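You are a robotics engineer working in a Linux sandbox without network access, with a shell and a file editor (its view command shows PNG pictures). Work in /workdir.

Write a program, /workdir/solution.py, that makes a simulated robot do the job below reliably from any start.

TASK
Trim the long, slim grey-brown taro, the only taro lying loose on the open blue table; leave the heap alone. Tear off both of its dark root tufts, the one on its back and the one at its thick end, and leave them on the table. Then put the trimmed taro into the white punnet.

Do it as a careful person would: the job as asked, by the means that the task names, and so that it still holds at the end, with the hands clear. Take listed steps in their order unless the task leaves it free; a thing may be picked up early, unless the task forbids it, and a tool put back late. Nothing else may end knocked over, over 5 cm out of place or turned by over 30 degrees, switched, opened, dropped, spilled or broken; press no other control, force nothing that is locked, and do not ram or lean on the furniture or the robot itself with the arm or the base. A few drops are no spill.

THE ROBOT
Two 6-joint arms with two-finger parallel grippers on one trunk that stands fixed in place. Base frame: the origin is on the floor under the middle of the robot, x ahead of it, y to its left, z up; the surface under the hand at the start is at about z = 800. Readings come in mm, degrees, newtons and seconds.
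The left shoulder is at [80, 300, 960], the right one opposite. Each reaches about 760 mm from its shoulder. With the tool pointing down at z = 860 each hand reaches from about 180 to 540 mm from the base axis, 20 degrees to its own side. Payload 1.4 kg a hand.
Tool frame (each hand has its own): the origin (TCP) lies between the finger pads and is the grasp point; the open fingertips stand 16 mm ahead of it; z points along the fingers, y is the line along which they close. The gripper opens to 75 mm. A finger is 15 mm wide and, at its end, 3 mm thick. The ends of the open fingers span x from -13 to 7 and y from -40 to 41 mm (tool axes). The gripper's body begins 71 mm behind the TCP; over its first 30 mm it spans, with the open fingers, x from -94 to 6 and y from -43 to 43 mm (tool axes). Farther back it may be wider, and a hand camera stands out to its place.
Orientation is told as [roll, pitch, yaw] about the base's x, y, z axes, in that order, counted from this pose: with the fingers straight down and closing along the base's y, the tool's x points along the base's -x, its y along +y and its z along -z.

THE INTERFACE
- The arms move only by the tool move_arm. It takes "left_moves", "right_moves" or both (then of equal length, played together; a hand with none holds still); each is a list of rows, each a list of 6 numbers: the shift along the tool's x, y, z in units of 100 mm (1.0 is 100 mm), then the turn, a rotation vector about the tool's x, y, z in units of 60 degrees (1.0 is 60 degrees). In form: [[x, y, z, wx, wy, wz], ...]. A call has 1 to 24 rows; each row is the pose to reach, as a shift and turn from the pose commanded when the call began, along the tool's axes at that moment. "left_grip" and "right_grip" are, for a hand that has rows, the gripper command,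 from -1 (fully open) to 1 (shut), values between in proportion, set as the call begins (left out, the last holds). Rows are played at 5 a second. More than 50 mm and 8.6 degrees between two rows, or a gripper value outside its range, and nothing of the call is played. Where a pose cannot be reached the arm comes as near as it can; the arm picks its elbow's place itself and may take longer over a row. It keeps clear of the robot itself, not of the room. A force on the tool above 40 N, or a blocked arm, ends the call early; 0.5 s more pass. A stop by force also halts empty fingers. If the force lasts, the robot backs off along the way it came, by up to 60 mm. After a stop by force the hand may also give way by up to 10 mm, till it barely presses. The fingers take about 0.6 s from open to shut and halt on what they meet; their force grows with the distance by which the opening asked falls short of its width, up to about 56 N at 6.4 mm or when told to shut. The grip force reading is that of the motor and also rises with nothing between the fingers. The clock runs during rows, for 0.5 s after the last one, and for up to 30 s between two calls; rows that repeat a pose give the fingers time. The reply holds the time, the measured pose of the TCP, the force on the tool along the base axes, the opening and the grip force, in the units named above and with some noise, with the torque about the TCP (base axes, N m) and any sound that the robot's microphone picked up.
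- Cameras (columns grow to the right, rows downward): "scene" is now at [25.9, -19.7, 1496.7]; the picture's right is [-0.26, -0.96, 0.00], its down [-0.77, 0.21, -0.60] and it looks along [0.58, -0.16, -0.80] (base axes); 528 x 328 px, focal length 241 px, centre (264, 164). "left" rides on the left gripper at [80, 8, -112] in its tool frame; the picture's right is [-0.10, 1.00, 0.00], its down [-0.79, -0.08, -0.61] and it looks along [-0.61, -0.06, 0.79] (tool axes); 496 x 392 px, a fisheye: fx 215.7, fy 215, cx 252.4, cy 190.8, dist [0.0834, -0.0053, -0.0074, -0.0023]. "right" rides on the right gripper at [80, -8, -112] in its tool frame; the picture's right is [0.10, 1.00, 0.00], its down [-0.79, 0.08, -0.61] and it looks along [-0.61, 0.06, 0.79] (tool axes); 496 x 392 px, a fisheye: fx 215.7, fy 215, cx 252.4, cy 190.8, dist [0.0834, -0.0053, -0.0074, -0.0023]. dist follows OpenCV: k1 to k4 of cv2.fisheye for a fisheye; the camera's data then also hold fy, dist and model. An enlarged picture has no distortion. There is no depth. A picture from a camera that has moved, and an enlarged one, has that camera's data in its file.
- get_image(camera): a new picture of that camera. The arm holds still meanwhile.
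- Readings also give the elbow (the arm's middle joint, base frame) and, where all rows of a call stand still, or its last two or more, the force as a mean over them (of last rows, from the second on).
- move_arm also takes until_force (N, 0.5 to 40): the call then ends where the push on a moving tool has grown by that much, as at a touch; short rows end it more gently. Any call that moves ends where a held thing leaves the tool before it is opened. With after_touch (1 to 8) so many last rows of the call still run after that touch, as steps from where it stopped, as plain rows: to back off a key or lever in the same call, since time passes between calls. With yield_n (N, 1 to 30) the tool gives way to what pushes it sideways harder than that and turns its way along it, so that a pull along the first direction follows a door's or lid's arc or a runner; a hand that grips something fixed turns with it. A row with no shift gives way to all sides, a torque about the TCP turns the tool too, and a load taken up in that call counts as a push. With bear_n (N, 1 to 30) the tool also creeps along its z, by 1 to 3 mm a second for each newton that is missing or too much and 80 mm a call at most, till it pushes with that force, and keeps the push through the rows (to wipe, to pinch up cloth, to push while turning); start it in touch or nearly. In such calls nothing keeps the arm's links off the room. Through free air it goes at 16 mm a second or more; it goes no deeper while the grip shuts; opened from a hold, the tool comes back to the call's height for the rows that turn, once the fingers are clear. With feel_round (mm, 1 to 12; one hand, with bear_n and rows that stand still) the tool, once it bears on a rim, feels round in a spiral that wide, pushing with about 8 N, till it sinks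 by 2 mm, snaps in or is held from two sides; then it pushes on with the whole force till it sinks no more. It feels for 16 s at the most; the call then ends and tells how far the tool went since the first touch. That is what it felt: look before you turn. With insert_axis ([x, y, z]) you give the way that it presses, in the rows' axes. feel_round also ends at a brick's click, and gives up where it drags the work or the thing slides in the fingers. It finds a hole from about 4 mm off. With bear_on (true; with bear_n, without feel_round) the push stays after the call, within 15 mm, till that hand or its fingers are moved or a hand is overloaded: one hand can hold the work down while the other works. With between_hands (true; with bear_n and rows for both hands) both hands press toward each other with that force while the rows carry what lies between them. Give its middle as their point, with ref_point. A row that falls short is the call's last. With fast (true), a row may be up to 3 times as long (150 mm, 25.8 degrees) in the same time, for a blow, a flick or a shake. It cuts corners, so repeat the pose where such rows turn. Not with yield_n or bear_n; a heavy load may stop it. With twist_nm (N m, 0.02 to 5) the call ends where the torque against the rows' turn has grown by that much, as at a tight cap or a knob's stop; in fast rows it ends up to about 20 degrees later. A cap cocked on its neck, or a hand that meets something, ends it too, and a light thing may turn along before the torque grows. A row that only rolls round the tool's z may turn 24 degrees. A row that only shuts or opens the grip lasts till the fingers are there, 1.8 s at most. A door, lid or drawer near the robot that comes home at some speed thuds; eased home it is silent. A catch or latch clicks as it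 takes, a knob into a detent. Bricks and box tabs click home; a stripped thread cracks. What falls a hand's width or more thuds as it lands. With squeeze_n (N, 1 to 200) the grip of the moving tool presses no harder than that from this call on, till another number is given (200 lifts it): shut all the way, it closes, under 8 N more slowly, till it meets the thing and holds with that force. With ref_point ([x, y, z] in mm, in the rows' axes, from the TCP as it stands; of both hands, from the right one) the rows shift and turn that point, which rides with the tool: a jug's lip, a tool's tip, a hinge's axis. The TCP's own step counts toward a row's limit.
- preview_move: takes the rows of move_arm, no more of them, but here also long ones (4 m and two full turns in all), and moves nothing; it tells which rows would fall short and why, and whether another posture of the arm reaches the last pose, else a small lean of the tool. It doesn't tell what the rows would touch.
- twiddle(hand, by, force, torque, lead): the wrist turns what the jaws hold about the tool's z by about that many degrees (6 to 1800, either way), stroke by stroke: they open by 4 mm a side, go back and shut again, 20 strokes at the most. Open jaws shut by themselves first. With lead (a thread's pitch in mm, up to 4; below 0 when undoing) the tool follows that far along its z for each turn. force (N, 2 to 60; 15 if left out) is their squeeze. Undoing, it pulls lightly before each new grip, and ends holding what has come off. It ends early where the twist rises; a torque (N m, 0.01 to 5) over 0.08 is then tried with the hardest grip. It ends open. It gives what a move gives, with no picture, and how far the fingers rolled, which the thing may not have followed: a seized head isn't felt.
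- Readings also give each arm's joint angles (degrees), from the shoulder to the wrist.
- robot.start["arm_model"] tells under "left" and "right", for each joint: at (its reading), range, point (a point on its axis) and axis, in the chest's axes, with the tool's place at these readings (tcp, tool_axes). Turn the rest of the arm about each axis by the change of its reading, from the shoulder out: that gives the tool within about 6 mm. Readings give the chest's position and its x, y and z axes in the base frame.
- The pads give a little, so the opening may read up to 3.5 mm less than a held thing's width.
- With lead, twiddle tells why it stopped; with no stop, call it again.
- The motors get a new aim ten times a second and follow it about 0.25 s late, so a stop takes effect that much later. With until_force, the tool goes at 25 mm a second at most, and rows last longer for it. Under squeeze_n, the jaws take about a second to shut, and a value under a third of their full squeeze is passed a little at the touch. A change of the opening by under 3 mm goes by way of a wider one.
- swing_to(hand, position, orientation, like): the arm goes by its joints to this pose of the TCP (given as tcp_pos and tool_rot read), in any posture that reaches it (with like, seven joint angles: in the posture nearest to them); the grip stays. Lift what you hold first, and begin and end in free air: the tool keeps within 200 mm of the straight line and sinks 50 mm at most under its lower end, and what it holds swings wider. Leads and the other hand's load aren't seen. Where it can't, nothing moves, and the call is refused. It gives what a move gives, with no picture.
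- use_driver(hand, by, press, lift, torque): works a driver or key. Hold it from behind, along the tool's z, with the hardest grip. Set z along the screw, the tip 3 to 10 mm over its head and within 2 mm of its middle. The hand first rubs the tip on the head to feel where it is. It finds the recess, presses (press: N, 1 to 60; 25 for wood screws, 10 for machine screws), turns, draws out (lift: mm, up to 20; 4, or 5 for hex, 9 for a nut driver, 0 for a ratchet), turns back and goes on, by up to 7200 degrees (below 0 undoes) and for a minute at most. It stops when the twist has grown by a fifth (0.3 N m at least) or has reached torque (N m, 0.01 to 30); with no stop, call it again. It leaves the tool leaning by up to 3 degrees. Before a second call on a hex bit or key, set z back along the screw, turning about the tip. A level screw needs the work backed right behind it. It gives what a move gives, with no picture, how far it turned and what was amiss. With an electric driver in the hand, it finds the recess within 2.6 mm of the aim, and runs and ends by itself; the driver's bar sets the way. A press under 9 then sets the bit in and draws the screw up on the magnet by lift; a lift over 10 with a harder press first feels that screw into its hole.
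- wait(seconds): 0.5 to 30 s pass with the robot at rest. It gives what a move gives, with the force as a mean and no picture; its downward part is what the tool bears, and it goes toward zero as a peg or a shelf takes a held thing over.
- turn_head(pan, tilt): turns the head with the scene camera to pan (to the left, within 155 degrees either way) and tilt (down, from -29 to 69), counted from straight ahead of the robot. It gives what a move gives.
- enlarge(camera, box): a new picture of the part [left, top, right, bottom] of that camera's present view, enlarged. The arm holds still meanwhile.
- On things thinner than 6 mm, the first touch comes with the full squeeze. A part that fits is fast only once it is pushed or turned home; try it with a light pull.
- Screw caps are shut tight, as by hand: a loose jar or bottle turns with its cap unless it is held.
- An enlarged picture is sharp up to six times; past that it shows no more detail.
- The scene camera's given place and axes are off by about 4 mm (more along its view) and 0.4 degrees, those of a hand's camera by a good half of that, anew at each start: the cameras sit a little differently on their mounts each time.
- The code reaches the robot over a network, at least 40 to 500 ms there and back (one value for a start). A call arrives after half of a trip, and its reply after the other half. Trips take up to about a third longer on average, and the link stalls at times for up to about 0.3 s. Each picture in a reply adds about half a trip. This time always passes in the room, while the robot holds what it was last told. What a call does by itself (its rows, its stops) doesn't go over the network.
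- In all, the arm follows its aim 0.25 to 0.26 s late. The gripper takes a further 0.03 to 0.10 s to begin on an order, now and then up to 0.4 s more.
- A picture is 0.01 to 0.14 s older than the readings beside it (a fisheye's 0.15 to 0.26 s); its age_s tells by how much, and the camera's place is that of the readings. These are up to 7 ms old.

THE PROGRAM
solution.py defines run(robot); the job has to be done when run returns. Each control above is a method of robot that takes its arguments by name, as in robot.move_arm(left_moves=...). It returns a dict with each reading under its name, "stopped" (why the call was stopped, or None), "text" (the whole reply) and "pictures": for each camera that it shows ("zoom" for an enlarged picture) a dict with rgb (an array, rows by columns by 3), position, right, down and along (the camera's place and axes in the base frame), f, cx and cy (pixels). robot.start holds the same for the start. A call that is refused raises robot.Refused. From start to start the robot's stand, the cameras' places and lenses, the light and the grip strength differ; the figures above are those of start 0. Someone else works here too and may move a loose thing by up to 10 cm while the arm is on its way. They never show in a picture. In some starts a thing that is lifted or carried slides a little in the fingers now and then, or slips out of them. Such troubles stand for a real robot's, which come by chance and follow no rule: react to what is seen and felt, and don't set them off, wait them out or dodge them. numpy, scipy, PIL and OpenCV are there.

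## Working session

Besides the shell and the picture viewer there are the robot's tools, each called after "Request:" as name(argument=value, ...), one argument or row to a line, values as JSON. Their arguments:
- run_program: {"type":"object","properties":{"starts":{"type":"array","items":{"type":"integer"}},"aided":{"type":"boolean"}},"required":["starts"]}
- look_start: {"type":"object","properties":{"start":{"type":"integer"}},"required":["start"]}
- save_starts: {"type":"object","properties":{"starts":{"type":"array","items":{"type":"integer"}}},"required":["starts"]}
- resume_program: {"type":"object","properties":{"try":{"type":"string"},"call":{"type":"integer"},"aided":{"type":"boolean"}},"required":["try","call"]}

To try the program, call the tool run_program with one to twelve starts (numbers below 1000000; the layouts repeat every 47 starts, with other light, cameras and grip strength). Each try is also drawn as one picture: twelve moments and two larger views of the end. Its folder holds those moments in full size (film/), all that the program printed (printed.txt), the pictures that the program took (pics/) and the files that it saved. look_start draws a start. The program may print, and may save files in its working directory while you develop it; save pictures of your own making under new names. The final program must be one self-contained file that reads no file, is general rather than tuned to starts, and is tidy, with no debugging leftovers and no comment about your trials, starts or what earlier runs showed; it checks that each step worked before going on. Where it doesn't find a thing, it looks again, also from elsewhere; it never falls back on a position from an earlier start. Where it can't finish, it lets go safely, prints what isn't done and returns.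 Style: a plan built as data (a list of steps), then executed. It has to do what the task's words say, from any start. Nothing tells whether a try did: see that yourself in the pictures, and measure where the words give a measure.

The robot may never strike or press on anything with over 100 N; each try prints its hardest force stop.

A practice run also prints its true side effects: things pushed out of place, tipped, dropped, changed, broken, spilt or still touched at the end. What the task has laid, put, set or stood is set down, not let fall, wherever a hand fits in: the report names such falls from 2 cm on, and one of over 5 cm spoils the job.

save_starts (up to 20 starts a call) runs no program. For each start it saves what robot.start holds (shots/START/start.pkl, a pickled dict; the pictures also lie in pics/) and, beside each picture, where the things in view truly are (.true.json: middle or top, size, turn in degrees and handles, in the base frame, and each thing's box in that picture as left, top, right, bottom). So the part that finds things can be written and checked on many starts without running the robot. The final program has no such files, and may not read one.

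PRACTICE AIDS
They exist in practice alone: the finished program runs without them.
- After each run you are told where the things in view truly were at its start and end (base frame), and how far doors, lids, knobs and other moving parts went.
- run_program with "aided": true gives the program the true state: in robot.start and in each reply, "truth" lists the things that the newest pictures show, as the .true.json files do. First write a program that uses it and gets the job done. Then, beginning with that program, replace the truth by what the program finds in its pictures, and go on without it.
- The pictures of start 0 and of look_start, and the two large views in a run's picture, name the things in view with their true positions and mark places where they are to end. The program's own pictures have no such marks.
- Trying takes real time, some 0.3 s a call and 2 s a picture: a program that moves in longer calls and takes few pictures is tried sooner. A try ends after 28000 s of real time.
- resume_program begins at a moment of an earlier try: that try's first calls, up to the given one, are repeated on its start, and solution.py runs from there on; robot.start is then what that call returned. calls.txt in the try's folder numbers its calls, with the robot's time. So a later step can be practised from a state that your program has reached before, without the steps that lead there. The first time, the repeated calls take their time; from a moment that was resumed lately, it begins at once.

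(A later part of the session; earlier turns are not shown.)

```bash
cd /workdir; ls; ls dev; ls runs | tail -20; wc -l dev/p*.py; cat dev/build.sh dev/o.sh
```

```text
dev
pics
runs
shots
solution.py
start0
build.sh
common.py
dbg.py
ds.py
e1.py
e10.py
e11.py
e12.py
e13.py
e14.py
e15.py
e16.py
e17.py
e2.py
e3.py
e4.py
e5.py
e6.py
e7.py
e8.py
e9.py
ed.py
kin.py
lib0.py
loc0.py
mont.py
mv.py
o.sh
p1_geometry.py
p1_old.txt
p2_pictures.py
p3_old.txt
p3_robot.py
p4_things.py
p5_space.py
p6_job.py
pinch.py
sh.py
sim.py
t1.py
t2.py
tr.py
x_c1.py
x_settle.py
x_trouble.py
026_start157
027_start117
027_start122
027_start123
028_start119
028_start122
028_start123
029_start116
029_start117
029_start118
029_start119
029_start120
029_start121
030_start116
030_start117
030_start120
030_start121
031_start116
031_start120
031_start121
  157 dev/p1_geometry.py
  198 dev/p2_pictures.py
  211 dev/p3_robot.py
  226 dev/p4_things.py
  115 dev/p5_space.py
  460 dev/p6_job.py
   16 dev/pinch.py
 1383 total
#!/bin/sh
cd /workdir/dev; cat p1_geometry.py p2_pictures.py p3_robot.py p4_things.py p5_space.py p6_job.py "$@" > ../solution.py; python3 -m py_compile ../solution.py; rm -rf ../__pycache__
#!/bin/sh
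# o.sh RUN [pattern]: compact log
for d in /workdir/runs/$1; do echo "#### $(basename $d)"; sed -e "s/'punnet': ([^)]*), //; s/array(//g; s/np.float64//g; s/['(),]//g; s/  */ /g" $d/out.txt | grep -E "${2:-.}" | cut -c1-${3:-170}; done
```

```bash
cd /workdir; cat dev/p6_job.py
```

```text
# ------------------------------------------------------------------ the job

class Job:
    """The steps of the job. Each checks its outcome and raises Trouble if it has not worked."""

    HEADINGS = (-108, -100, -116)  # ways for the thick end to point that suit both hands
    HANDY_PLACE = np.array([420.0, 100.0, TABLE_Z])

    def __init__(self, robot):
        self.rig = Rig(robot)
        self.head, self.left, self.right = self.rig.head, self.rig.left, self.rig.right
        self.space = Workspace(self.rig)
        self.tufts = []
        self.trimmed = self.packed = False
        self.grasp_width = 0.0

    @property
    def taro(self):
        return self.space.taro

    # Looking

    def cameras(self):
        """Cameras with a fresh view of the table, each from another place than the one before."""
        self.head.picture()
        yield self.head
        for hand in self.rig.hands:
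            self.space.travel(hand, hand.home.shifted((-70, 90 * hand.outward, 70)))
        self.head.picture()
        yield self.head
        for hand in self.rig.hands:
            self.space.travel(hand, Pose((380, 140 * hand.outward, 960), tool_axes(0, 85)))
            hand.look()
            yield hand.camera
            self.park(hand)

    def find_punnet(self, camera):
        for rough in Punnet.candidates(camera.view):
            if np.linalg.norm(rough.centre - self.right.chain.points[0]) < Hand.REACH + 60:
                view = camera.closeup(rough.centre + 25 * UP, 140)
                for punnet in Punnet.candidates(view):
                    if punnet.is_hollow(view) and np.linalg.norm(punnet.centre - rough.centre) < 40:
                        return punnet
        return None

    def watch_punnet(self):
        """Follow the punnet if it has been moved; True if it is where it was."""
        known = self.space.punnet
        found = known.traced(self.head.closeup(known.centre + 25 * UP, 250))
        if found is None:
            raise Trouble("the punnet is not where it was")
        self.space.punnet = found
        return found is known

    def find_taro(self, camera):
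        """The tuber on the open table; once it has been seen, only one near that place will do."""
        last = self.taro.centre if self.taro else self.HANDY_PLACE
        places = find_lumps(camera.view, -0.1, 700, 4500, 0.55)
        for distance, place in sorted((np.linalg.norm(place - last), tuple(place)) for place in places):
            if distance < 350 or not self.taro:
                heading = self.taro.heading if self.taro and distance < 15 else None
                taro = Taro.measure(Patch.take(camera, np.array(place)), heading=heading)
                if taro:
                    return taro
        return None

    def note_loose_tufts(self):
        """Add the tufts that the head sees lying on the table to those known."""
        for place in find_lumps(self.head.closeup((480, 0, TABLE_Z), 330), 0.25, 80, 900, 0.85):
            others = [known for known in self.space.loose_tufts if np.linalg.norm(known - place) > 35]
            if len(others) < len(self.space.loose_tufts) or Patch.take(self.head, place).has_fibres():
                self.space.loose_tufts = others + [place]

    def survey(self):
        """With both hands empty and out of the way, find the punnet and the taro and chart the table."""
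        self.withdraw()
        punnet = taro = None
        for camera in self.cameras():
            punnet = punnet or self.find_punnet(camera)
            self.space.punnet = punnet or self.space.punnet
            self.packed = bool(self.trimmed and punnet and self.punnet_holds_taro())
            if self.packed:
                return
            taro = taro or self.find_taro(camera)
            if punnet and taro:
                break
        else:
            raise Trouble(f"the {'taro' if punnet else 'punnet'} is nowhere to be seen")
        self.space.taro, self.space.loose_tufts = taro, []
        self.withdraw()
        self.space.chart(self.head.picture())
        self.note_loose_tufts()
        if not self.rig.map.known.any():
            for x, y, radius in ((470, 170, 140), (470, -60, 140), (*punnet.centre[:2], 190), (520, 50, 320)):
                self.rig.map.add(self.head.closeup((x, y, TABLE_Z), radius))
            for hand in self.rig.hands:
                hand.look()

    def take_bearings(self, hand):
        """Correct the hand's pose by the table, from a little higher up if it is not recognised from here."""
        if not hand.look():
            pose = hand.pose
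            hand.move(pose.raised(30))
            if not hand.look():
                raise Trouble(f"the {hand.side} camera does not recognise the table")
            hand.move(pose)

    def resight(self, hand):
        """Make sure that the taro still lies ahead of hand, and measure it anew if the camera is above it."""
        patch = Patch.take(hand.camera, self.taro.centre)
        outline = patch.skin_outline()
        if outline is None or np.linalg.norm((outline.min(0) + outline.max(0)) / 2 - patch.centre) > 10 * patch.SCALE:
            raise Trouble("the taro is not where it was")
        if patch.pose.R[2, 2] < -0.9:
            self.space.taro = Taro.measure(patch) or self.taro

    def examine(self):
        """Measure the taro in the left hand and the tufts on it."""
        self.check_grip(self.left)
        self.left.look()
        expected = self.left.pose.outer(self.left.load.points.mean(0))
        above = Patch.take(self.left.camera, expected)
        taro = Taro.measure(above, expected[2], azimuth_of(self.left.pose.R[:, 2]))
        if taro is None or np.linalg.norm(taro.centre - expected) > 15:
            raise Trouble("the taro has slid in the left hand")
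        self.space.taro = taro
        self.tufts = taro.find_tufts([above, Patch.take(self.head, taro.centre)])

    def punnet_holds_taro(self):
        view = self.head.closeup(self.space.punnet.centre + 25 * UP, 130)
        return any(area > 750 for _, area in self.space.punnet.contents(view))

    # Taking and letting go

    def park(self, hand):
        if np.linalg.norm(hand.pose.p - hand.home.p) > 40:
            self.space.travel(hand, hand.home)

    def check_grip(self, hand):
        if hand.opening < 0.7 * self.grasp_width:
            hand.load = None
            raise Trouble(f"the taro has slipped out of the {hand.side} hand")

    def take(self, hand, choose):
        """Close in on the taro and grip it; choose gives the grasp for the taro as last seen."""
        def grasp():
            pose = choose(self.taro, 2)
            if pose is None:
                raise Trouble(f"the {hand.side} hand cannot get at the taro")
            return pose

        self.space.travel(hand, run_up(grasp()))
        self.take_bearings(hand)
        self.resight(hand)
        hand.settle(grasp().backed(45), within=2, step=12)
        hand.look()
        self.resight(hand)
        pose = grasp()
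        hand.settle(pose, step=6)
        hand.look()
        hand.settle(pose)
        self.grasp_width = hand.grip(0)
        if not -12 < self.grasp_width - 2 * self.taro.radius < 12:
            raise Trouble(f"the {hand.side} hand has missed the taro")
        hand.load = Load(pose.inner(self.taro.surface()), hand.pose)

    def carry(self, hand, goal, lift=12.0):
        """Lift the taro a little and set it on the table again with the tool at goal."""
        hand.move(hand.pose.raised(lift), 5)
        self.space.travel(hand, goal.raised(lift), 12)
        hand.look()
        self.check_grip(hand)
        hand.settle(goal.raised(lift), within=3)
        hand.lower(goal)
        hand.load = hand.load._replace(rest=goal)

    def let_go(self, hand, opening=Hand.FULL_OPENING):
        """Set down whatever hand holds, open it and draw it back."""
        if hand.load and hand.opening > 5:
            rest = hand.load.rest
            if np.linalg.norm(hand.pose.p - rest.p) > 15:
                self.space.travel(hand, rest.raised(15), 15)
            hand.lower(rest)
        hand.load = None
        if hand.opening < opening - 5:
            hand.grip(opening)
        pose = hand.pose
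        if pose.p[2] < TABLE_Z + 65:
            inward = unit(hand.chain.points[1] - pose.p)
            retreats = (pose.backed(25).raised(35), pose.raised(45), pose.raised(40).shifted(20 * inward))
            hand.follow(next(filter(None, (hand.line(hand.q, retreat, 8) for retreat in retreats)), []))

    def withdraw(self):
        """Leave both hands open, empty and parked."""
        for hand in (self.right, self.left):
            self.let_go(hand, min(Hand.FULL_OPENING, max(PINCH_OPENING, hand.opening + 22)))
            self.park(hand)
            if hand.opening < Hand.FULL_OPENING - 2:
                hand.grip(Hand.FULL_OPENING)

    def spots(self, headings, near):
        """Motions that take the taro to a bare place in front of the robot, those ending near that point first."""
        places = [np.array([x, y, self.taro.centre[2]]) for x in range(340, 521, 20) for y in range(30, 191, 40)]
        goals = [(np.linalg.norm(place - near) + 4 * abs(heading - headings[0]), level_pose(place, heading))
                 for place in places if self.space.room(place) > 75 for heading in headings]
        return [goal @ self.taro.frame.inverse() for _, goal in sorted(goals, key=lambda entry: entry[0])]

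    def fetch(self, choose):
        """Move the taro, with either hand, until choose finds a grasp for it."""
        for _ in range(3):
            if choose(self.taro, 6):
                return
            hand, grasp, goal = self.plan_fetch(choose)
            seen_at = self.taro.centre
            self.take(hand, lambda taro, margin: grasp.shifted(taro.centre - seen_at))
            self.carry(hand, goal)
            self.survey()
        raise Trouble("the taro stays out of reach")

    def plan_fetch(self, choose):
        """A hand, its grasp and where to take that, so that choose finds a grasp or at least comes nearer to one."""
        grasps = list(carrying_grasps(self.taro, (55, 45, 70, 38), (0, 180), (0, -15, 15, -30, 30, -42, 42)))
        swing = wrapped(self.HEADINGS[0] - self.taro.heading)
        for share in (1, 0.7, 0.4, 0):
            motions = self.spots([self.taro.heading + share * swing], self.HANDY_PLACE)[:12]
            motions = [motion for motion in motions if share < 1 or choose(self.taro.moved(motion), 8)]
            for margin, hand in itertools.product((5, 2), self.rig.hands):
                for grasp in itertools.islice(self.space.approachable(hand, grasps, margin), 8):
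                    for goal in self.space.approachable(hand, (motion @ grasp for motion in motions), 5):
                        return hand, grasp, goal
        raise Trouble("neither hand can get at the taro")

    # Trimming

    def holding_grasp(self, taro, margin):
        """A grasp from the left, so that the head and the right hand both get at the tufts."""
        grasps = (grasp for grasp in holding_grasps(taro) if abs(azimuth_of(grasp.R[:, 2]) + 95) < 45 - 2 * margin)
        return next(self.space.approachable(self.left, grasps, margin), None)

    def hold(self):
        self.fetch(self.holding_grasp)
        self.take(self.left, self.holding_grasp)
        self.examine()

    def tuft(self, kind):
        return next((tuft for tuft in self.tufts if tuft.kind == kind), None)

    def choose_pinch(self, tuft, margin, best=None, motion=STAYING):
        """The first of the best pinches that the right hand can make once the taro has been given motion."""
        clearance = self.space.gauge(self.right, PINCH_OPENING, motion @ self.left.pose, spare=2 * margin - 4)
        for pinch in itertools.islice(pinches(self.taro.moved(motion), tuft), best):
            if self.space.can_approach(self.right, pinch.pose, clearance, margin):
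                return pinch
        return None

    def shift_held(self, suits, lift=12.0):
        """Carry the held taro to the nearest spot for whose motion suits is true; False if there is none."""
        rest = self.left.pose.raised(self.left.load.rest.p[2] - self.left.pose.p[2])
        for motion in self.spots(self.HEADINGS, self.taro.centre):
            goal = motion @ rest
            if self.left.posture_for(goal, 8) is not None and suits(motion):
                self.carry(self.left, goal, lift)
                self.examine()
                return True
        return False

    def present(self):
        """Have the taro where the right hand can pinch its tufts well, or failing that at all."""
        def in_reach(margin, best, motion=STAYING):
            return all(self.choose_pinch(tuft, margin, best, motion) for tuft in self.tufts)

        self.watch_punnet()
        for margin, best in ((8, 1), (6, 1), (6, 6), (4, None)):
            if in_reach(margin, best) or self.shift_held(lambda motion: in_reach(margin + 2, best, motion)):
                return
        raise Trouble("the tufts cannot be reached")

    def tear(self, kind):
        """Pinch the tuft of that kind, pull it off with a twist and lay it on the table."""
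        tuft, hand = self.tuft(kind), self.right
        if tuft is None:
            return
        pinch = self.choose_pinch(tuft, 4)
        if pinch is None:
            raise Trouble(f"the {kind} tuft cannot be reached")
        hand.grip(PINCH_OPENING)
        self.space.travel(hand, run_up(pinch.pose))
        self.take_bearings(hand)
        hand.settle(pinch.pose.backed(28), within=2, step=12)
        hand.look()
        hand.settle(pinch.pose, step=4)
        hand.look()
        hand.settle(pinch.pose, within=1)
        hand.grip(0)
        attached = self.left.pose.inner(hand.pose.p)
        for stage in range(7):
            twist = np.r_[12 * pinch.pull, np.radians(8 * (stage < 4)) * pinch.pose.R[:, 2]]
            stopped = hand.tug(twist, squeeze=15 + 5 * stage)
            if stopped or np.linalg.norm(self.left.pose.inner(hand.pose.p) - attached) > 16:
                break
        else:
            raise Trouble(f"the {kind} tuft does not come off")
        hand.ease_grip(5)  # squeezed hard, a loose tuft turns in the fingers and shoots out
        hand.move(hand.pose.shifted(-35 * unit(pinch.pose.R[:, 2] * (1, 1, 0)) + 8 * UP), 10)
        self.lay_aside()

    def lay_aside(self):
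        """Lay the tuft in the right hand on a bare part of the table, away from the work."""
        hand = self.right
        self.watch_punnet()
        places = [np.array([x, y, TABLE_Z + 25]) for x, y in itertools.product(range(300, 501, 20), range(-260, 1, 20))]
        places = [place for place in places if np.linalg.norm(place - self.taro.centre) > 170 and self.space.room(place) > 55]
        places.sort(key=lambda place: np.linalg.norm(place - hand.pose.p) + place[0] / 2)
        clearance = self.space.gauge(hand, PINCH_OPENING, spare=10)
        poses = (Pose(place, tool_axes(azimuth, 50)) for place in places for azimuth in (60, 30))
        rest = next((pose for pose in poses if self.space.can_approach(hand, pose, clearance, 5)), None)
        if rest is None:
            raise Trouble("there is no room for the tuft")
        hand.load = Load((0, 0, 6) + TUFT_RADIUS * BALL, rest) if hand.opening > 5 else None
        self.space.travel(hand, rest.raised(25), 15)
        if hand.load:
            hand.look()
            self.let_go(hand, PINCH_OPENING + 5)
            self.space.loose_tufts.append(np.r_[rest.p[:2], TABLE_Z + 10])

    def confirm(self, kind):
        """See that the tuft of that kind is gone."""
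        if self.tuft(kind) is None:
            return
        before = len(self.tufts)
        self.left.lower(self.left.load.rest)
        self.examine()
        if len(self.tufts) >= before:
            # What lies loose beside the taro stays behind when the taro is lifted away.
            centre = self.taro.centre
            self.shift_held(lambda motion: np.linalg.norm(motion.outer(centre) - centre) > 55, lift=25)
        self.note_loose_tufts()
        if len(self.tufts) >= before:
            raise Trouble(f"the {kind} tuft is still on the taro")

    def release(self):
        """Leave the taro on the table and see from above that it is bare."""
        if self.tufts:
            raise Trouble("the taro is not bare yet")
        self.let_go(self.left, 70)
        self.left.look()
        above = Patch.take(self.left.camera, self.taro.centre)
        taro = Taro.measure(above)
        if taro is None:
            raise Trouble("the taro has rolled away")
        self.space.taro = taro
        if taro.find_tufts([above]):
            raise Trouble("the taro is not bare yet")
        self.trimmed = True
        self.park(self.left)

    # Packing

    def packing_grasp(self, taro, margin):
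        return next(self.space.approachable(self.right, carrying_grasps(taro, (45, 38, 55)), margin), None)

    def pick_up(self):
        self.watch_punnet()
        self.fetch(self.packing_grasp)
        self.right.grip(Hand.FULL_OPENING)
        self.take(self.right, self.packing_grasp)

    def choose_placing(self):
        """A tool pose that sets the taro on the floor of the punnet."""
        hand, punnet = self.right, self.space.punnet
        held_at = np.degrees(np.arcsin(-hand.load.rest.R[2, 2]))
        bearing = azimuth_of(punnet.centre - hand.chain.points[0])
        clearance = self.space.gauge(hand, self.grasp_width + 18, spare=-3)
        for swerve, tip, farther in ranked((-8, 2, -18, 14, -30, 30), (0, 5, -5, 12, -12), (10, 0, 20, -10)):
            axes = tool_axes(bearing + swerve, held_at + tip)
            points = hand.load.points @ axes.T
            middle = punnet.centre + farther * unit(axes[:, 2] * (1, 1, 0)) - points.mean(0) * (1, 1, 0)
            pose = Pose(middle + (punnet.FLOOR + 1.5 - points[:, 2].min()) * UP, axes)
            if all(clearance(pose.raised(z)) > 0 and hand.posture_for(pose.raised(z)) is not None for z in (0, 35, 70)):
                return pose
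        raise Trouble("the right hand cannot reach into the punnet")

    def bring_over(self, pose):
        """Carry the taro over the rim to above pose; False if the punnet has been moved meanwhile."""
        over = pose.raised(Punnet.HEIGHT + 11)
        for stop in (over.shifted(-130 * unit(pose.R[:, 2] * (1, 1, 0))), over):
            self.space.travel(self.right, stop, 20)
            self.right.look()
            self.check_grip(self.right)
            if not self.watch_punnet():
                return False
        self.right.settle(over, within=2)
        return True

    def pack(self):
        """Set the taro down in the punnet."""
        hand = self.right
        self.check_grip(hand)
        self.space.travel(hand, hand.load.rest.raised(15), 8)
        placings = (self.choose_placing() for _ in range(3))
        pose = next((pose for pose in placings if self.bring_over(pose)), None)
        if pose is None:
            raise Trouble("the punnet does not stay in place")
        hand.lower(pose)
        hand.load, self.space.taro = None, self.taro.moved(pose @ hand.load.rest.inverse())
        hand.grip(self.grasp_width + 18)
        hand.move(pose.raised(Punnet.HEIGHT + 20), 10)

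    def verify(self):
        self.withdraw()
        self.head.picture()
        self.space.punnet = self.find_punnet(self.head) or self.space.punnet
        if not self.punnet_holds_taro():
            raise Trouble("the taro is not in the punnet")
        self.space.loose_tufts = []
        self.note_loose_tufts()
        print(f"The trimmed taro is in the punnet; tufts seen on the table: {len(self.space.loose_tufts)} of 2.")


# ------------------------------------------------------------------ the plan

# After trouble the plan starts over; a step is left out once the job has reached the state named by unless.
Step = namedtuple("Step", "name action arguments unless", defaults=((), None))

PLAN = [
    Step("survey the table", Job.survey),
    Step("hold the taro", Job.hold, unless="trimmed"),
    Step("present the tufts", Job.present, unless="trimmed"),
    Step("tear off the back tuft", Job.tear, ["back"], "trimmed"),
    Step("check the back", Job.confirm, ["back"], "trimmed"),
    Step("present the end tuft", Job.present, unless="trimmed"),
    Step("tear off the end tuft", Job.tear, ["end"], "trimmed"),
    Step("check the thick end", Job.confirm, ["end"], "trimmed"),
    Step("let go of the taro", Job.release, unless="trimmed"),
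    Step("pick the taro up", Job.pick_up, unless="packed"),
    Step("put the taro into the punnet", Job.pack, unless="packed"),
    Step("check the result", Job.verify),
]
GIVING_UP = [Step("let go and draw back", Job.withdraw)]
MOST_ATTEMPTS = 10


def execute(job, plan):
    """Carry out the steps in turn; False as soon as one of them fails."""
    for step in plan:
        if step.unless and getattr(job, step.unless):
            continue
        try:
            step.action(job, *step.arguments)
        except (Trouble, job.rig.robot.Refused) as trouble:
            print(f"Could not {step.name}: {trouble}.")
            return False
    return True


def run(robot):
    job = Job(robot)
    if not any(execute(job, PLAN) for _ in range(MOST_ATTEMPTS)):
        execute(job, GIVING_UP)
        print("Not done: " + ("" if job.trimmed else "trimming the taro, and ") + "putting the taro into the punnet.")
```

```bash
cd /workdir; cat dev/p3_robot.py; cat dev/p5_space.py
```

```text
# ------------------------------------------------------------------ the robot

class Hand:
    """One arm. Poses are true ones: the readings, corrected by what its camera saw of the table."""

    FULL_OPENING, REACH = 75.0, 760.0
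    FRICTION_LAG, MOST_LAG = np.radians([0.25, 0.65, 0.5, 0.4, 0.35, 0.35]), np.radians(3.0)
    JOINT_DOUBT = np.radians([0.7, 0.7, 0.7, 2.5, 2.5, 3.0])
    FINGER = wire([(5, 16), (-6, 16), (-22, 0), (-42, -20), (-60, -40), (-85, -55), (-100, -60), (3, -60)], 7)
    BODY = np.vstack([block((-98, -45, -92), (3, 45, -60), 14), block((-75, -29, -150), (-18, 29, -92), 20),
                      block((-18, -12, -128), (70, 12, -114), 20)])

    def __init__(self, rig, side):
        self.rig, self.side = rig, side
        self.outward = 1 if side == "left" else -1
        self.chain = Chain(rig.robot.start, side)
        self.q, self.lag = self.chain.home, np.zeros(6)
        self.bias = np.zeros(9)  # six joint offsets and a shift
        self.doubt = np.diag(np.r_[self.JOINT_DOUBT, 8.0, 8.0, 4.0] ** 2)
        self.take_readings()
        self.q_seen, self.home = self.q, self.pose
        self.camera = Camera(rig.robot, side)
        self.mount, self.calibrated = self.read.inverse() @ self.camera.view.pose, False
        self.load = None

    def reading(self, name):
        return self.rig.readings[f"{self.side}_{name}"]

    @property
    def opening(self):
        return self.reading("gripper_width")

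    def take_readings(self):
        turned = Rotation.from_euler("xyz", self.reading("tool_rot"), degrees=True).as_matrix()
        self.read = Pose(self.reading("tcp_pos"), turned @ np.diag([-1.0, 1.0, -1.0]))
        angles = np.radians(self.reading("joint angles"))[self.chain.joints]
        self.q = self.chain.solve(self.read, angles, bounded=False)

    def pose_at(self, q):
        return self.chain.forward(q + self.bias[:6])[0].shifted(self.bias[6:])

    @property
    def pose(self):
        return self.pose_at(self.q)

    def shape(self, opening=None):
        """Points on the fingers, body, camera and load, in the tool frame."""
        x, z = self.FINGER.T
        inner = np.full(len(z), (self.opening if opening is None else opening) / 2)
        outer = inner + np.interp(z, (-55, -20, 0, 16), (25, 10, 6, 3))
        parts = [np.c_[x, y, z] for y in (inner, outer, -inner, -outer)]
        parts += [self.BODY, (85, 8 * self.outward, -122) + 17 * BALL]
        return np.vstack(parts + ([self.load.points] if self.load else []))

    def joints_for(self, goal, near):
        """The joint readings at which the tool is truly at goal, or None."""
        offsets = self.bias[:6]
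        q = self.chain.solve(goal.shifted(-self.bias[6:]), near + offsets)
        return None if q is None or self.chain.margin(q - offsets) < 0 else q - offsets

    def posture_for(self, goal, margin=2.0):
        """Joint readings for goal that stay margin degrees off the joint stops, or None."""
        for roll in (0.0, 1.4, -1.4):
            q = self.joints_for(goal, np.r_[self.chain.home[:5], roll])
            if q is not None:
                return q if self.chain.margin(q) >= margin else None
        return None

    def calibrate(self):
        """Find where the camera sits on the hand from the open fingertips."""
        view = self.camera.closeup(self.camera.view.pose.outer(self.mount.inner([0, 0, 10])), 56)
        view.pose = self.mount
        tips = np.array([[5.2, y * (self.opening / 2 + 2.0), 16.0] for y in (-1, 1)])
        found = [find_fingertip(view, tip) for tip in tips]
        if all(apex is not None for apex in found):
            fit = least_squares(lambda x: (view.project(tips - x) - found).ravel(), np.zeros(3))
            if np.abs(fit.fun).max() < 2.5 and np.linalg.norm(fit.x) < 12:
                self.mount, self.calibrated = self.mount.shifted(fit.x), True

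    def look(self):
        """Take a picture and correct the pose by it; False if the table was not recognised."""
        view = self.camera.picture(self.pose @ self.mount)
        if not self.calibrated and self.opening > self.FULL_OPENING - 3:
            self.calibrate()
        located = self.rig.map.locate(view)
        if located is None:
            return False
        view.pose = located
        travel = min(1.0, np.abs(self.q - self.q_seen).max() / 0.6) + 0.1
        self.doubt += np.diag(np.r_[0.25 * self.JOINT_DOUBT, 1.5, 1.5, 1.5] ** 2) * travel ** 2
        gains = np.hstack([self.chain.forward(self.q + self.bias[:6])[1], np.eye(6, 3)])
        noise = np.diag([0.1] * 3 + [0.001] * 3) ** 2
        kalman = self.doubt @ gains.T @ np.linalg.inv(gains @ self.doubt @ gains.T + noise)
        for _ in range(3):
            self.bias = self.bias + kalman @ self.pose.twist_to(located @ self.mount.inverse())
        self.doubt = self.doubt - kalman @ gains @ self.doubt
        self.q_seen = self.q
        return True

    def _play(self, commands, **options):
        """Play joint commands as rows; returns why the call stopped, or None."""
        origin = self.chain.forward(self.q + self.lag)[0].inverse()
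        poses = [origin @ self.chain.forward(q)[0] for q in commands]
        rows = [[*(pose.p / 100).tolist(), *(np.degrees(turn_of(pose.R)) / 60).tolist()] for pose in poses]
        reply = self.rig.call("move_arm", **{f"{self.side}_moves": rows}, **options)
        self.lag = np.zeros(6) if reply["stopped"] else commands[-1] - self.q
        return reply["stopped"]

    def follow(self, path):
        """Go through joint positions, a row each, leading the joints by their friction."""
        commands, lag, before = [], self.lag, self.q
        for q in path:
            limit = np.clip(np.abs(lag) - 0.25 * np.abs(q - before), self.FRICTION_LAG, self.MOST_LAG)
            lag = np.clip(lag + q - before, -limit, limit)
            commands.append(q + lag)
            before = q
        for first in range(0, len(commands), 24):
            stopped = self._play(commands[first:first + 24])
            if stopped:
                raise Trouble(f"the {self.side} hand was stopped: {stopped}")
            if np.abs(self.lag).max() > 2.5 * self.MOST_LAG:
                raise Trouble(f"the {self.side} hand does not follow")

    def line(self, q, goal, step):
        """Joint positions along the straight way from q to goal, step millimetres apart, or None."""
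        start = self.pose_at(q)
        twist = start.twist_to(goal)
        count = int(max(np.linalg.norm(twist[:3]) / step, np.linalg.norm(twist[3:]) / min(0.1, step / 100))) + 2
        path = [q]
        for i in range(count):
            path.append(self.joints_for(start.nudged(twist * (i + 1) / count), path[-1]))
            if path[-1] is None:
                return None
        return path[1:]

    def sweep(self, q, goal, step):
        """Joint positions along which all joints turn evenly from q to goal, or None."""
        end = self.posture_for(goal, 0)
        if end is None:
            return None
        poses = [self.pose_at(between) for between in np.linspace(q, end, 11)]
        twists = np.array([a.twist_to(b) for a, b in zip(poses, poses[1:])])
        count = 10 * max(np.linalg.norm(twists[:, :3], axis=1).max() / step,
                         np.linalg.norm(twists[:, 3:], axis=1).max() / 0.1)
        return list(np.linspace(q, end, int(count) + 3)[1:])

    def move(self, goal, step=12.0):
        """Go straight to goal."""
        path = self.line(self.q, goal, step)
        if path is None:
            raise Trouble(f"the {self.side} hand cannot reach {np.round(goal.p)}")
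        self.follow(path)

    def settle(self, goal, within=1.2, step=5.0):
        """Creep through free air until the tool is that near to goal, allowing a little more with each try."""
        for attempt in range(12):
            if np.linalg.norm(goal.p - self.pose.p) <= within + 0.25 * attempt:
                return
            self.move(goal, step)
        raise Trouble(f"the {self.side} hand is held up")

    def lower(self, goal):
        """Ease a load down to goal without pressing on if it comes to rest earlier."""
        for _ in range(3):
            if self.pose.p[2] < goal.p[2] + 2:
                return
            self.move(goal, 4)

    def tug(self, twist, squeeze):
        """Move the command on by twist in four rows, however far the tool trails it."""
        q = self.q + self.lag
        pose, commands = self.pose_at(q), []
        for _ in range(4):
            pose = pose.nudged(twist / 4)
            q = self.joints_for(pose, q)
            if q is None:
                raise Trouble(f"the {self.side} hand cannot pull any farther")
            commands.append(q)
        return self._play(commands, squeeze_n=squeeze)

    def ease_grip(self, squeeze):
        self._play([self.q + self.lag], squeeze_n=squeeze)

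    def grip(self, opening):
        """Open the fingers to opening; 0 shuts them with their full force. Returns the opening reached."""
        command = float(np.clip(1 - 2 * opening / self.FULL_OPENING, -1, 1))
        limit = {} if opening else {"squeeze_n": 200}
        self._play([self.q + self.lag] * 3, **{f"{self.side}_grip": command}, **limit)
        return self.opening


class Rig:
    """The robot: its head, its two hands and the latest readings."""

    def __init__(self, robot):
        self.robot, self.readings = robot, robot.start
        self.map = TableMap()
        robot.turn_head(pan=5, tilt=55)
        self.head = Camera(robot, "scene")
        self.left, self.right = self.hands = Hand(self, "left"), Hand(self, "right")

    def call(self, name, **arguments):
        self.readings = getattr(self.robot, name)(**arguments)
        for hand in self.hands:
            hand.take_readings()
        return self.readings

    def other(self, hand):
        return self.left if hand is self.right else self.right


# ------------------------------------------------------------------ grasps and ways

Load = namedtuple("Load", "points rest")  # its shape in the tool frame, and a tool pose that sets it on the table
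Pinch = namedtuple("Pinch", "pose pull")

PINCH_OPENING = 40.0
TUFT_RADIUS = 15.0


def run_up(pose):
    """Where a hand halts and looks before it closes in on pose."""
    return pose.backed(62).raised(15)


def holding_grasps(taro):
    """From the thin end with the camera above the taro, which leaves its back and thick end free."""
    for swerve in (0, -6, 6, -12, 12):
        yield taro.frame @ Pose((-9.5, 0, 3.3), tool_axes(swerve - 1.5, 56, 180))


def carrying_grasps(taro, slopes, rolls=(0,), swerves=(0, -12, 12, -24, 24)):
    """Across the middle, from either end."""
    for slope, swerve in ranked(slopes, swerves):
        for end, roll in itertools.product((180, 0), rolls):
            yield (taro.frame @ Pose((0, 0, 0.5), tool_axes(end + swerve, slope, roll))).backed(4)


def pinches(taro, tuft):
    """Ways to get the pads round the root of a tuft and to pull it off, the best first."""
    if tuft.kind == "back":
        lean = np.degrees(np.arctan2(-tuft.normal[1], tuft.normal[2]))
        frame = taro.frame @ Pose(tuft.local, turn([np.radians(lean), 0, 0]))
        for slope, swerve, upright, depth in ranked((27, 36, 48), (0, -8, 8, -18, 18), (0, 14, 28), (7, 9)):
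            axes = turn([-np.radians(np.clip(lean, -upright, upright)), 0, 0]) @ tool_axes(180 + swerve, slope)
            yield Pinch((frame @ Pose((2.6, 0, 1.6), axes)).backed(depth), frame.R @ unit(np.array([0.15, 0, 1])))
    else:
        frame = taro.frame @ level_pose(tuft.local, azimuth_of(tuft.normal) - 5)
        for slope, swerve in ranked((40, 33, 50, 62), (0, -6, 6, -12, 12, -20, 20)):
            pose = frame @ Pose((5.9, 0, 0), tool_axes(180 + swerve, slope)) @ Pose((7, 0, -8), np.eye(3))
            yield Pinch(pose, unit(-pose.R[:, 2] * (1, 1, 0.3)))


class Workspace:
    """What lies on the table, and moves that keep clear of it."""

    CELL = 5.0

    def __init__(self, rig):
        self.rig = rig
        self.taro = self.punnet = self.distances = None
        self.loose_tufts = []

    def chart(self, view):
        """Note how far each place is from the table's edge and from things other than the taro."""
        xy = TableMap.CORNER + self.CELL * np.dstack(np.meshgrid(np.arange(140), np.arange(220)))
        pixels = view.project(np.dstack([xy, np.full(xy.shape[:2], TABLE_Z)]))
        bare = sample(view.tones()[0], pixels) > 0.15
        if self.taro:
            bare |= np.linalg.norm(xy - self.taro.centre[:2], axis=-1) < self.taro.length
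        bare = morph(morph(bare, cv2.MORPH_OPEN, 1), cv2.MORPH_CLOSE, 3)
        self.distances = self.CELL * cv2.distanceTransform(bare.astype(np.uint8), cv2.DIST_L2, 5)

    def room(self, place):
        """The radius of bare table round place."""
        charted = sample(self.distances, (place[None, None, :2] - TableMap.CORNER) / self.CELL).item()
        to_punnet = np.linalg.norm((self.punnet.walls - place)[:, :2], axis=1).min()
        return min(charted, to_punnet, *(np.linalg.norm((place - tuft)[:2]) - TUFT_RADIUS for tuft in self.loose_tufts))

    def gauge(self, hand, opening=None, other_pose=None, spare=0.0, also=()):
        """A function that tells by how much hand at a pose is clear of the table, the things and the other hand."""
        other, shape = self.rig.other(hand), hand.shape(opening)
        obstacles = [(cKDTree((other_pose or other.pose).outer(other.shape())), 2.0)]
        if self.punnet:
            obstacles.append((cKDTree(self.punnet.walls), 10.0 + spare))
        if self.loose_tufts:
            obstacles.append((cKDTree(self.loose_tufts), TUFT_RADIUS + 4 + spare))
        obstacles += [(cKDTree(points), 0.0) for points in also]

        def clearance(pose):
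            points = pose.outer(shape)
            gaps = [tree.query(points, distance_upper_bound=60)[0].min() - margin for tree, margin in obstacles]
            return min(points[:, 2].min() - TABLE_Z, *gaps)
        return clearance

    @staticmethod
    def can_approach(hand, pose, clearance, margin):
        """Whether hand can reach pose along its fingers without touching anything."""
        return (all(clearance(stop) > 0 for stop in (pose, pose.backed(25), pose.backed(50), run_up(pose)))
                and hand.posture_for(pose, margin) is not None and hand.posture_for(run_up(pose), margin / 2) is not None)

    def approachable(self, hand, grasps, margin):
        """Those of the grasps that the open hand can make."""
        clearance = self.gauge(hand, Hand.FULL_OPENING)
        return (pose for pose in grasps if self.can_approach(hand, pose, clearance, margin))

    def travel(self, hand, goal, step=25.0):
        """Go to goal by the lowest way that is clear."""
        lying = self.taro and not any(h.load for h in self.rig.hands if h is hand)
        clearance = self.gauge(hand, also=[self.taro.surface(14)] if lying else [])
        start = hand.pose
        needed = min(10, clearance(start), clearance(goal)) - 3
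        for lift, way in itertools.product((None, 0, 30, 70, 120), (hand.line, hand.sweep)):
            top = max(start.p[2], goal.p[2]) + (lift or 0)
            stops = [] if lift is None else [pose.raised(top - pose.p[2]) for pose in (start, goal)]
            path = [hand.q]
            for stop in stops + [goal]:
                leg = way(path[-1], stop, step)
                if leg is None or min(clearance(hand.pose_at(q)) for q in leg) < needed:
                    break
                path += leg
            else:
                return hand.follow(path[1:])
        raise Trouble(f"the {hand.side} hand has no clear way to {np.round(goal.p)}")
```

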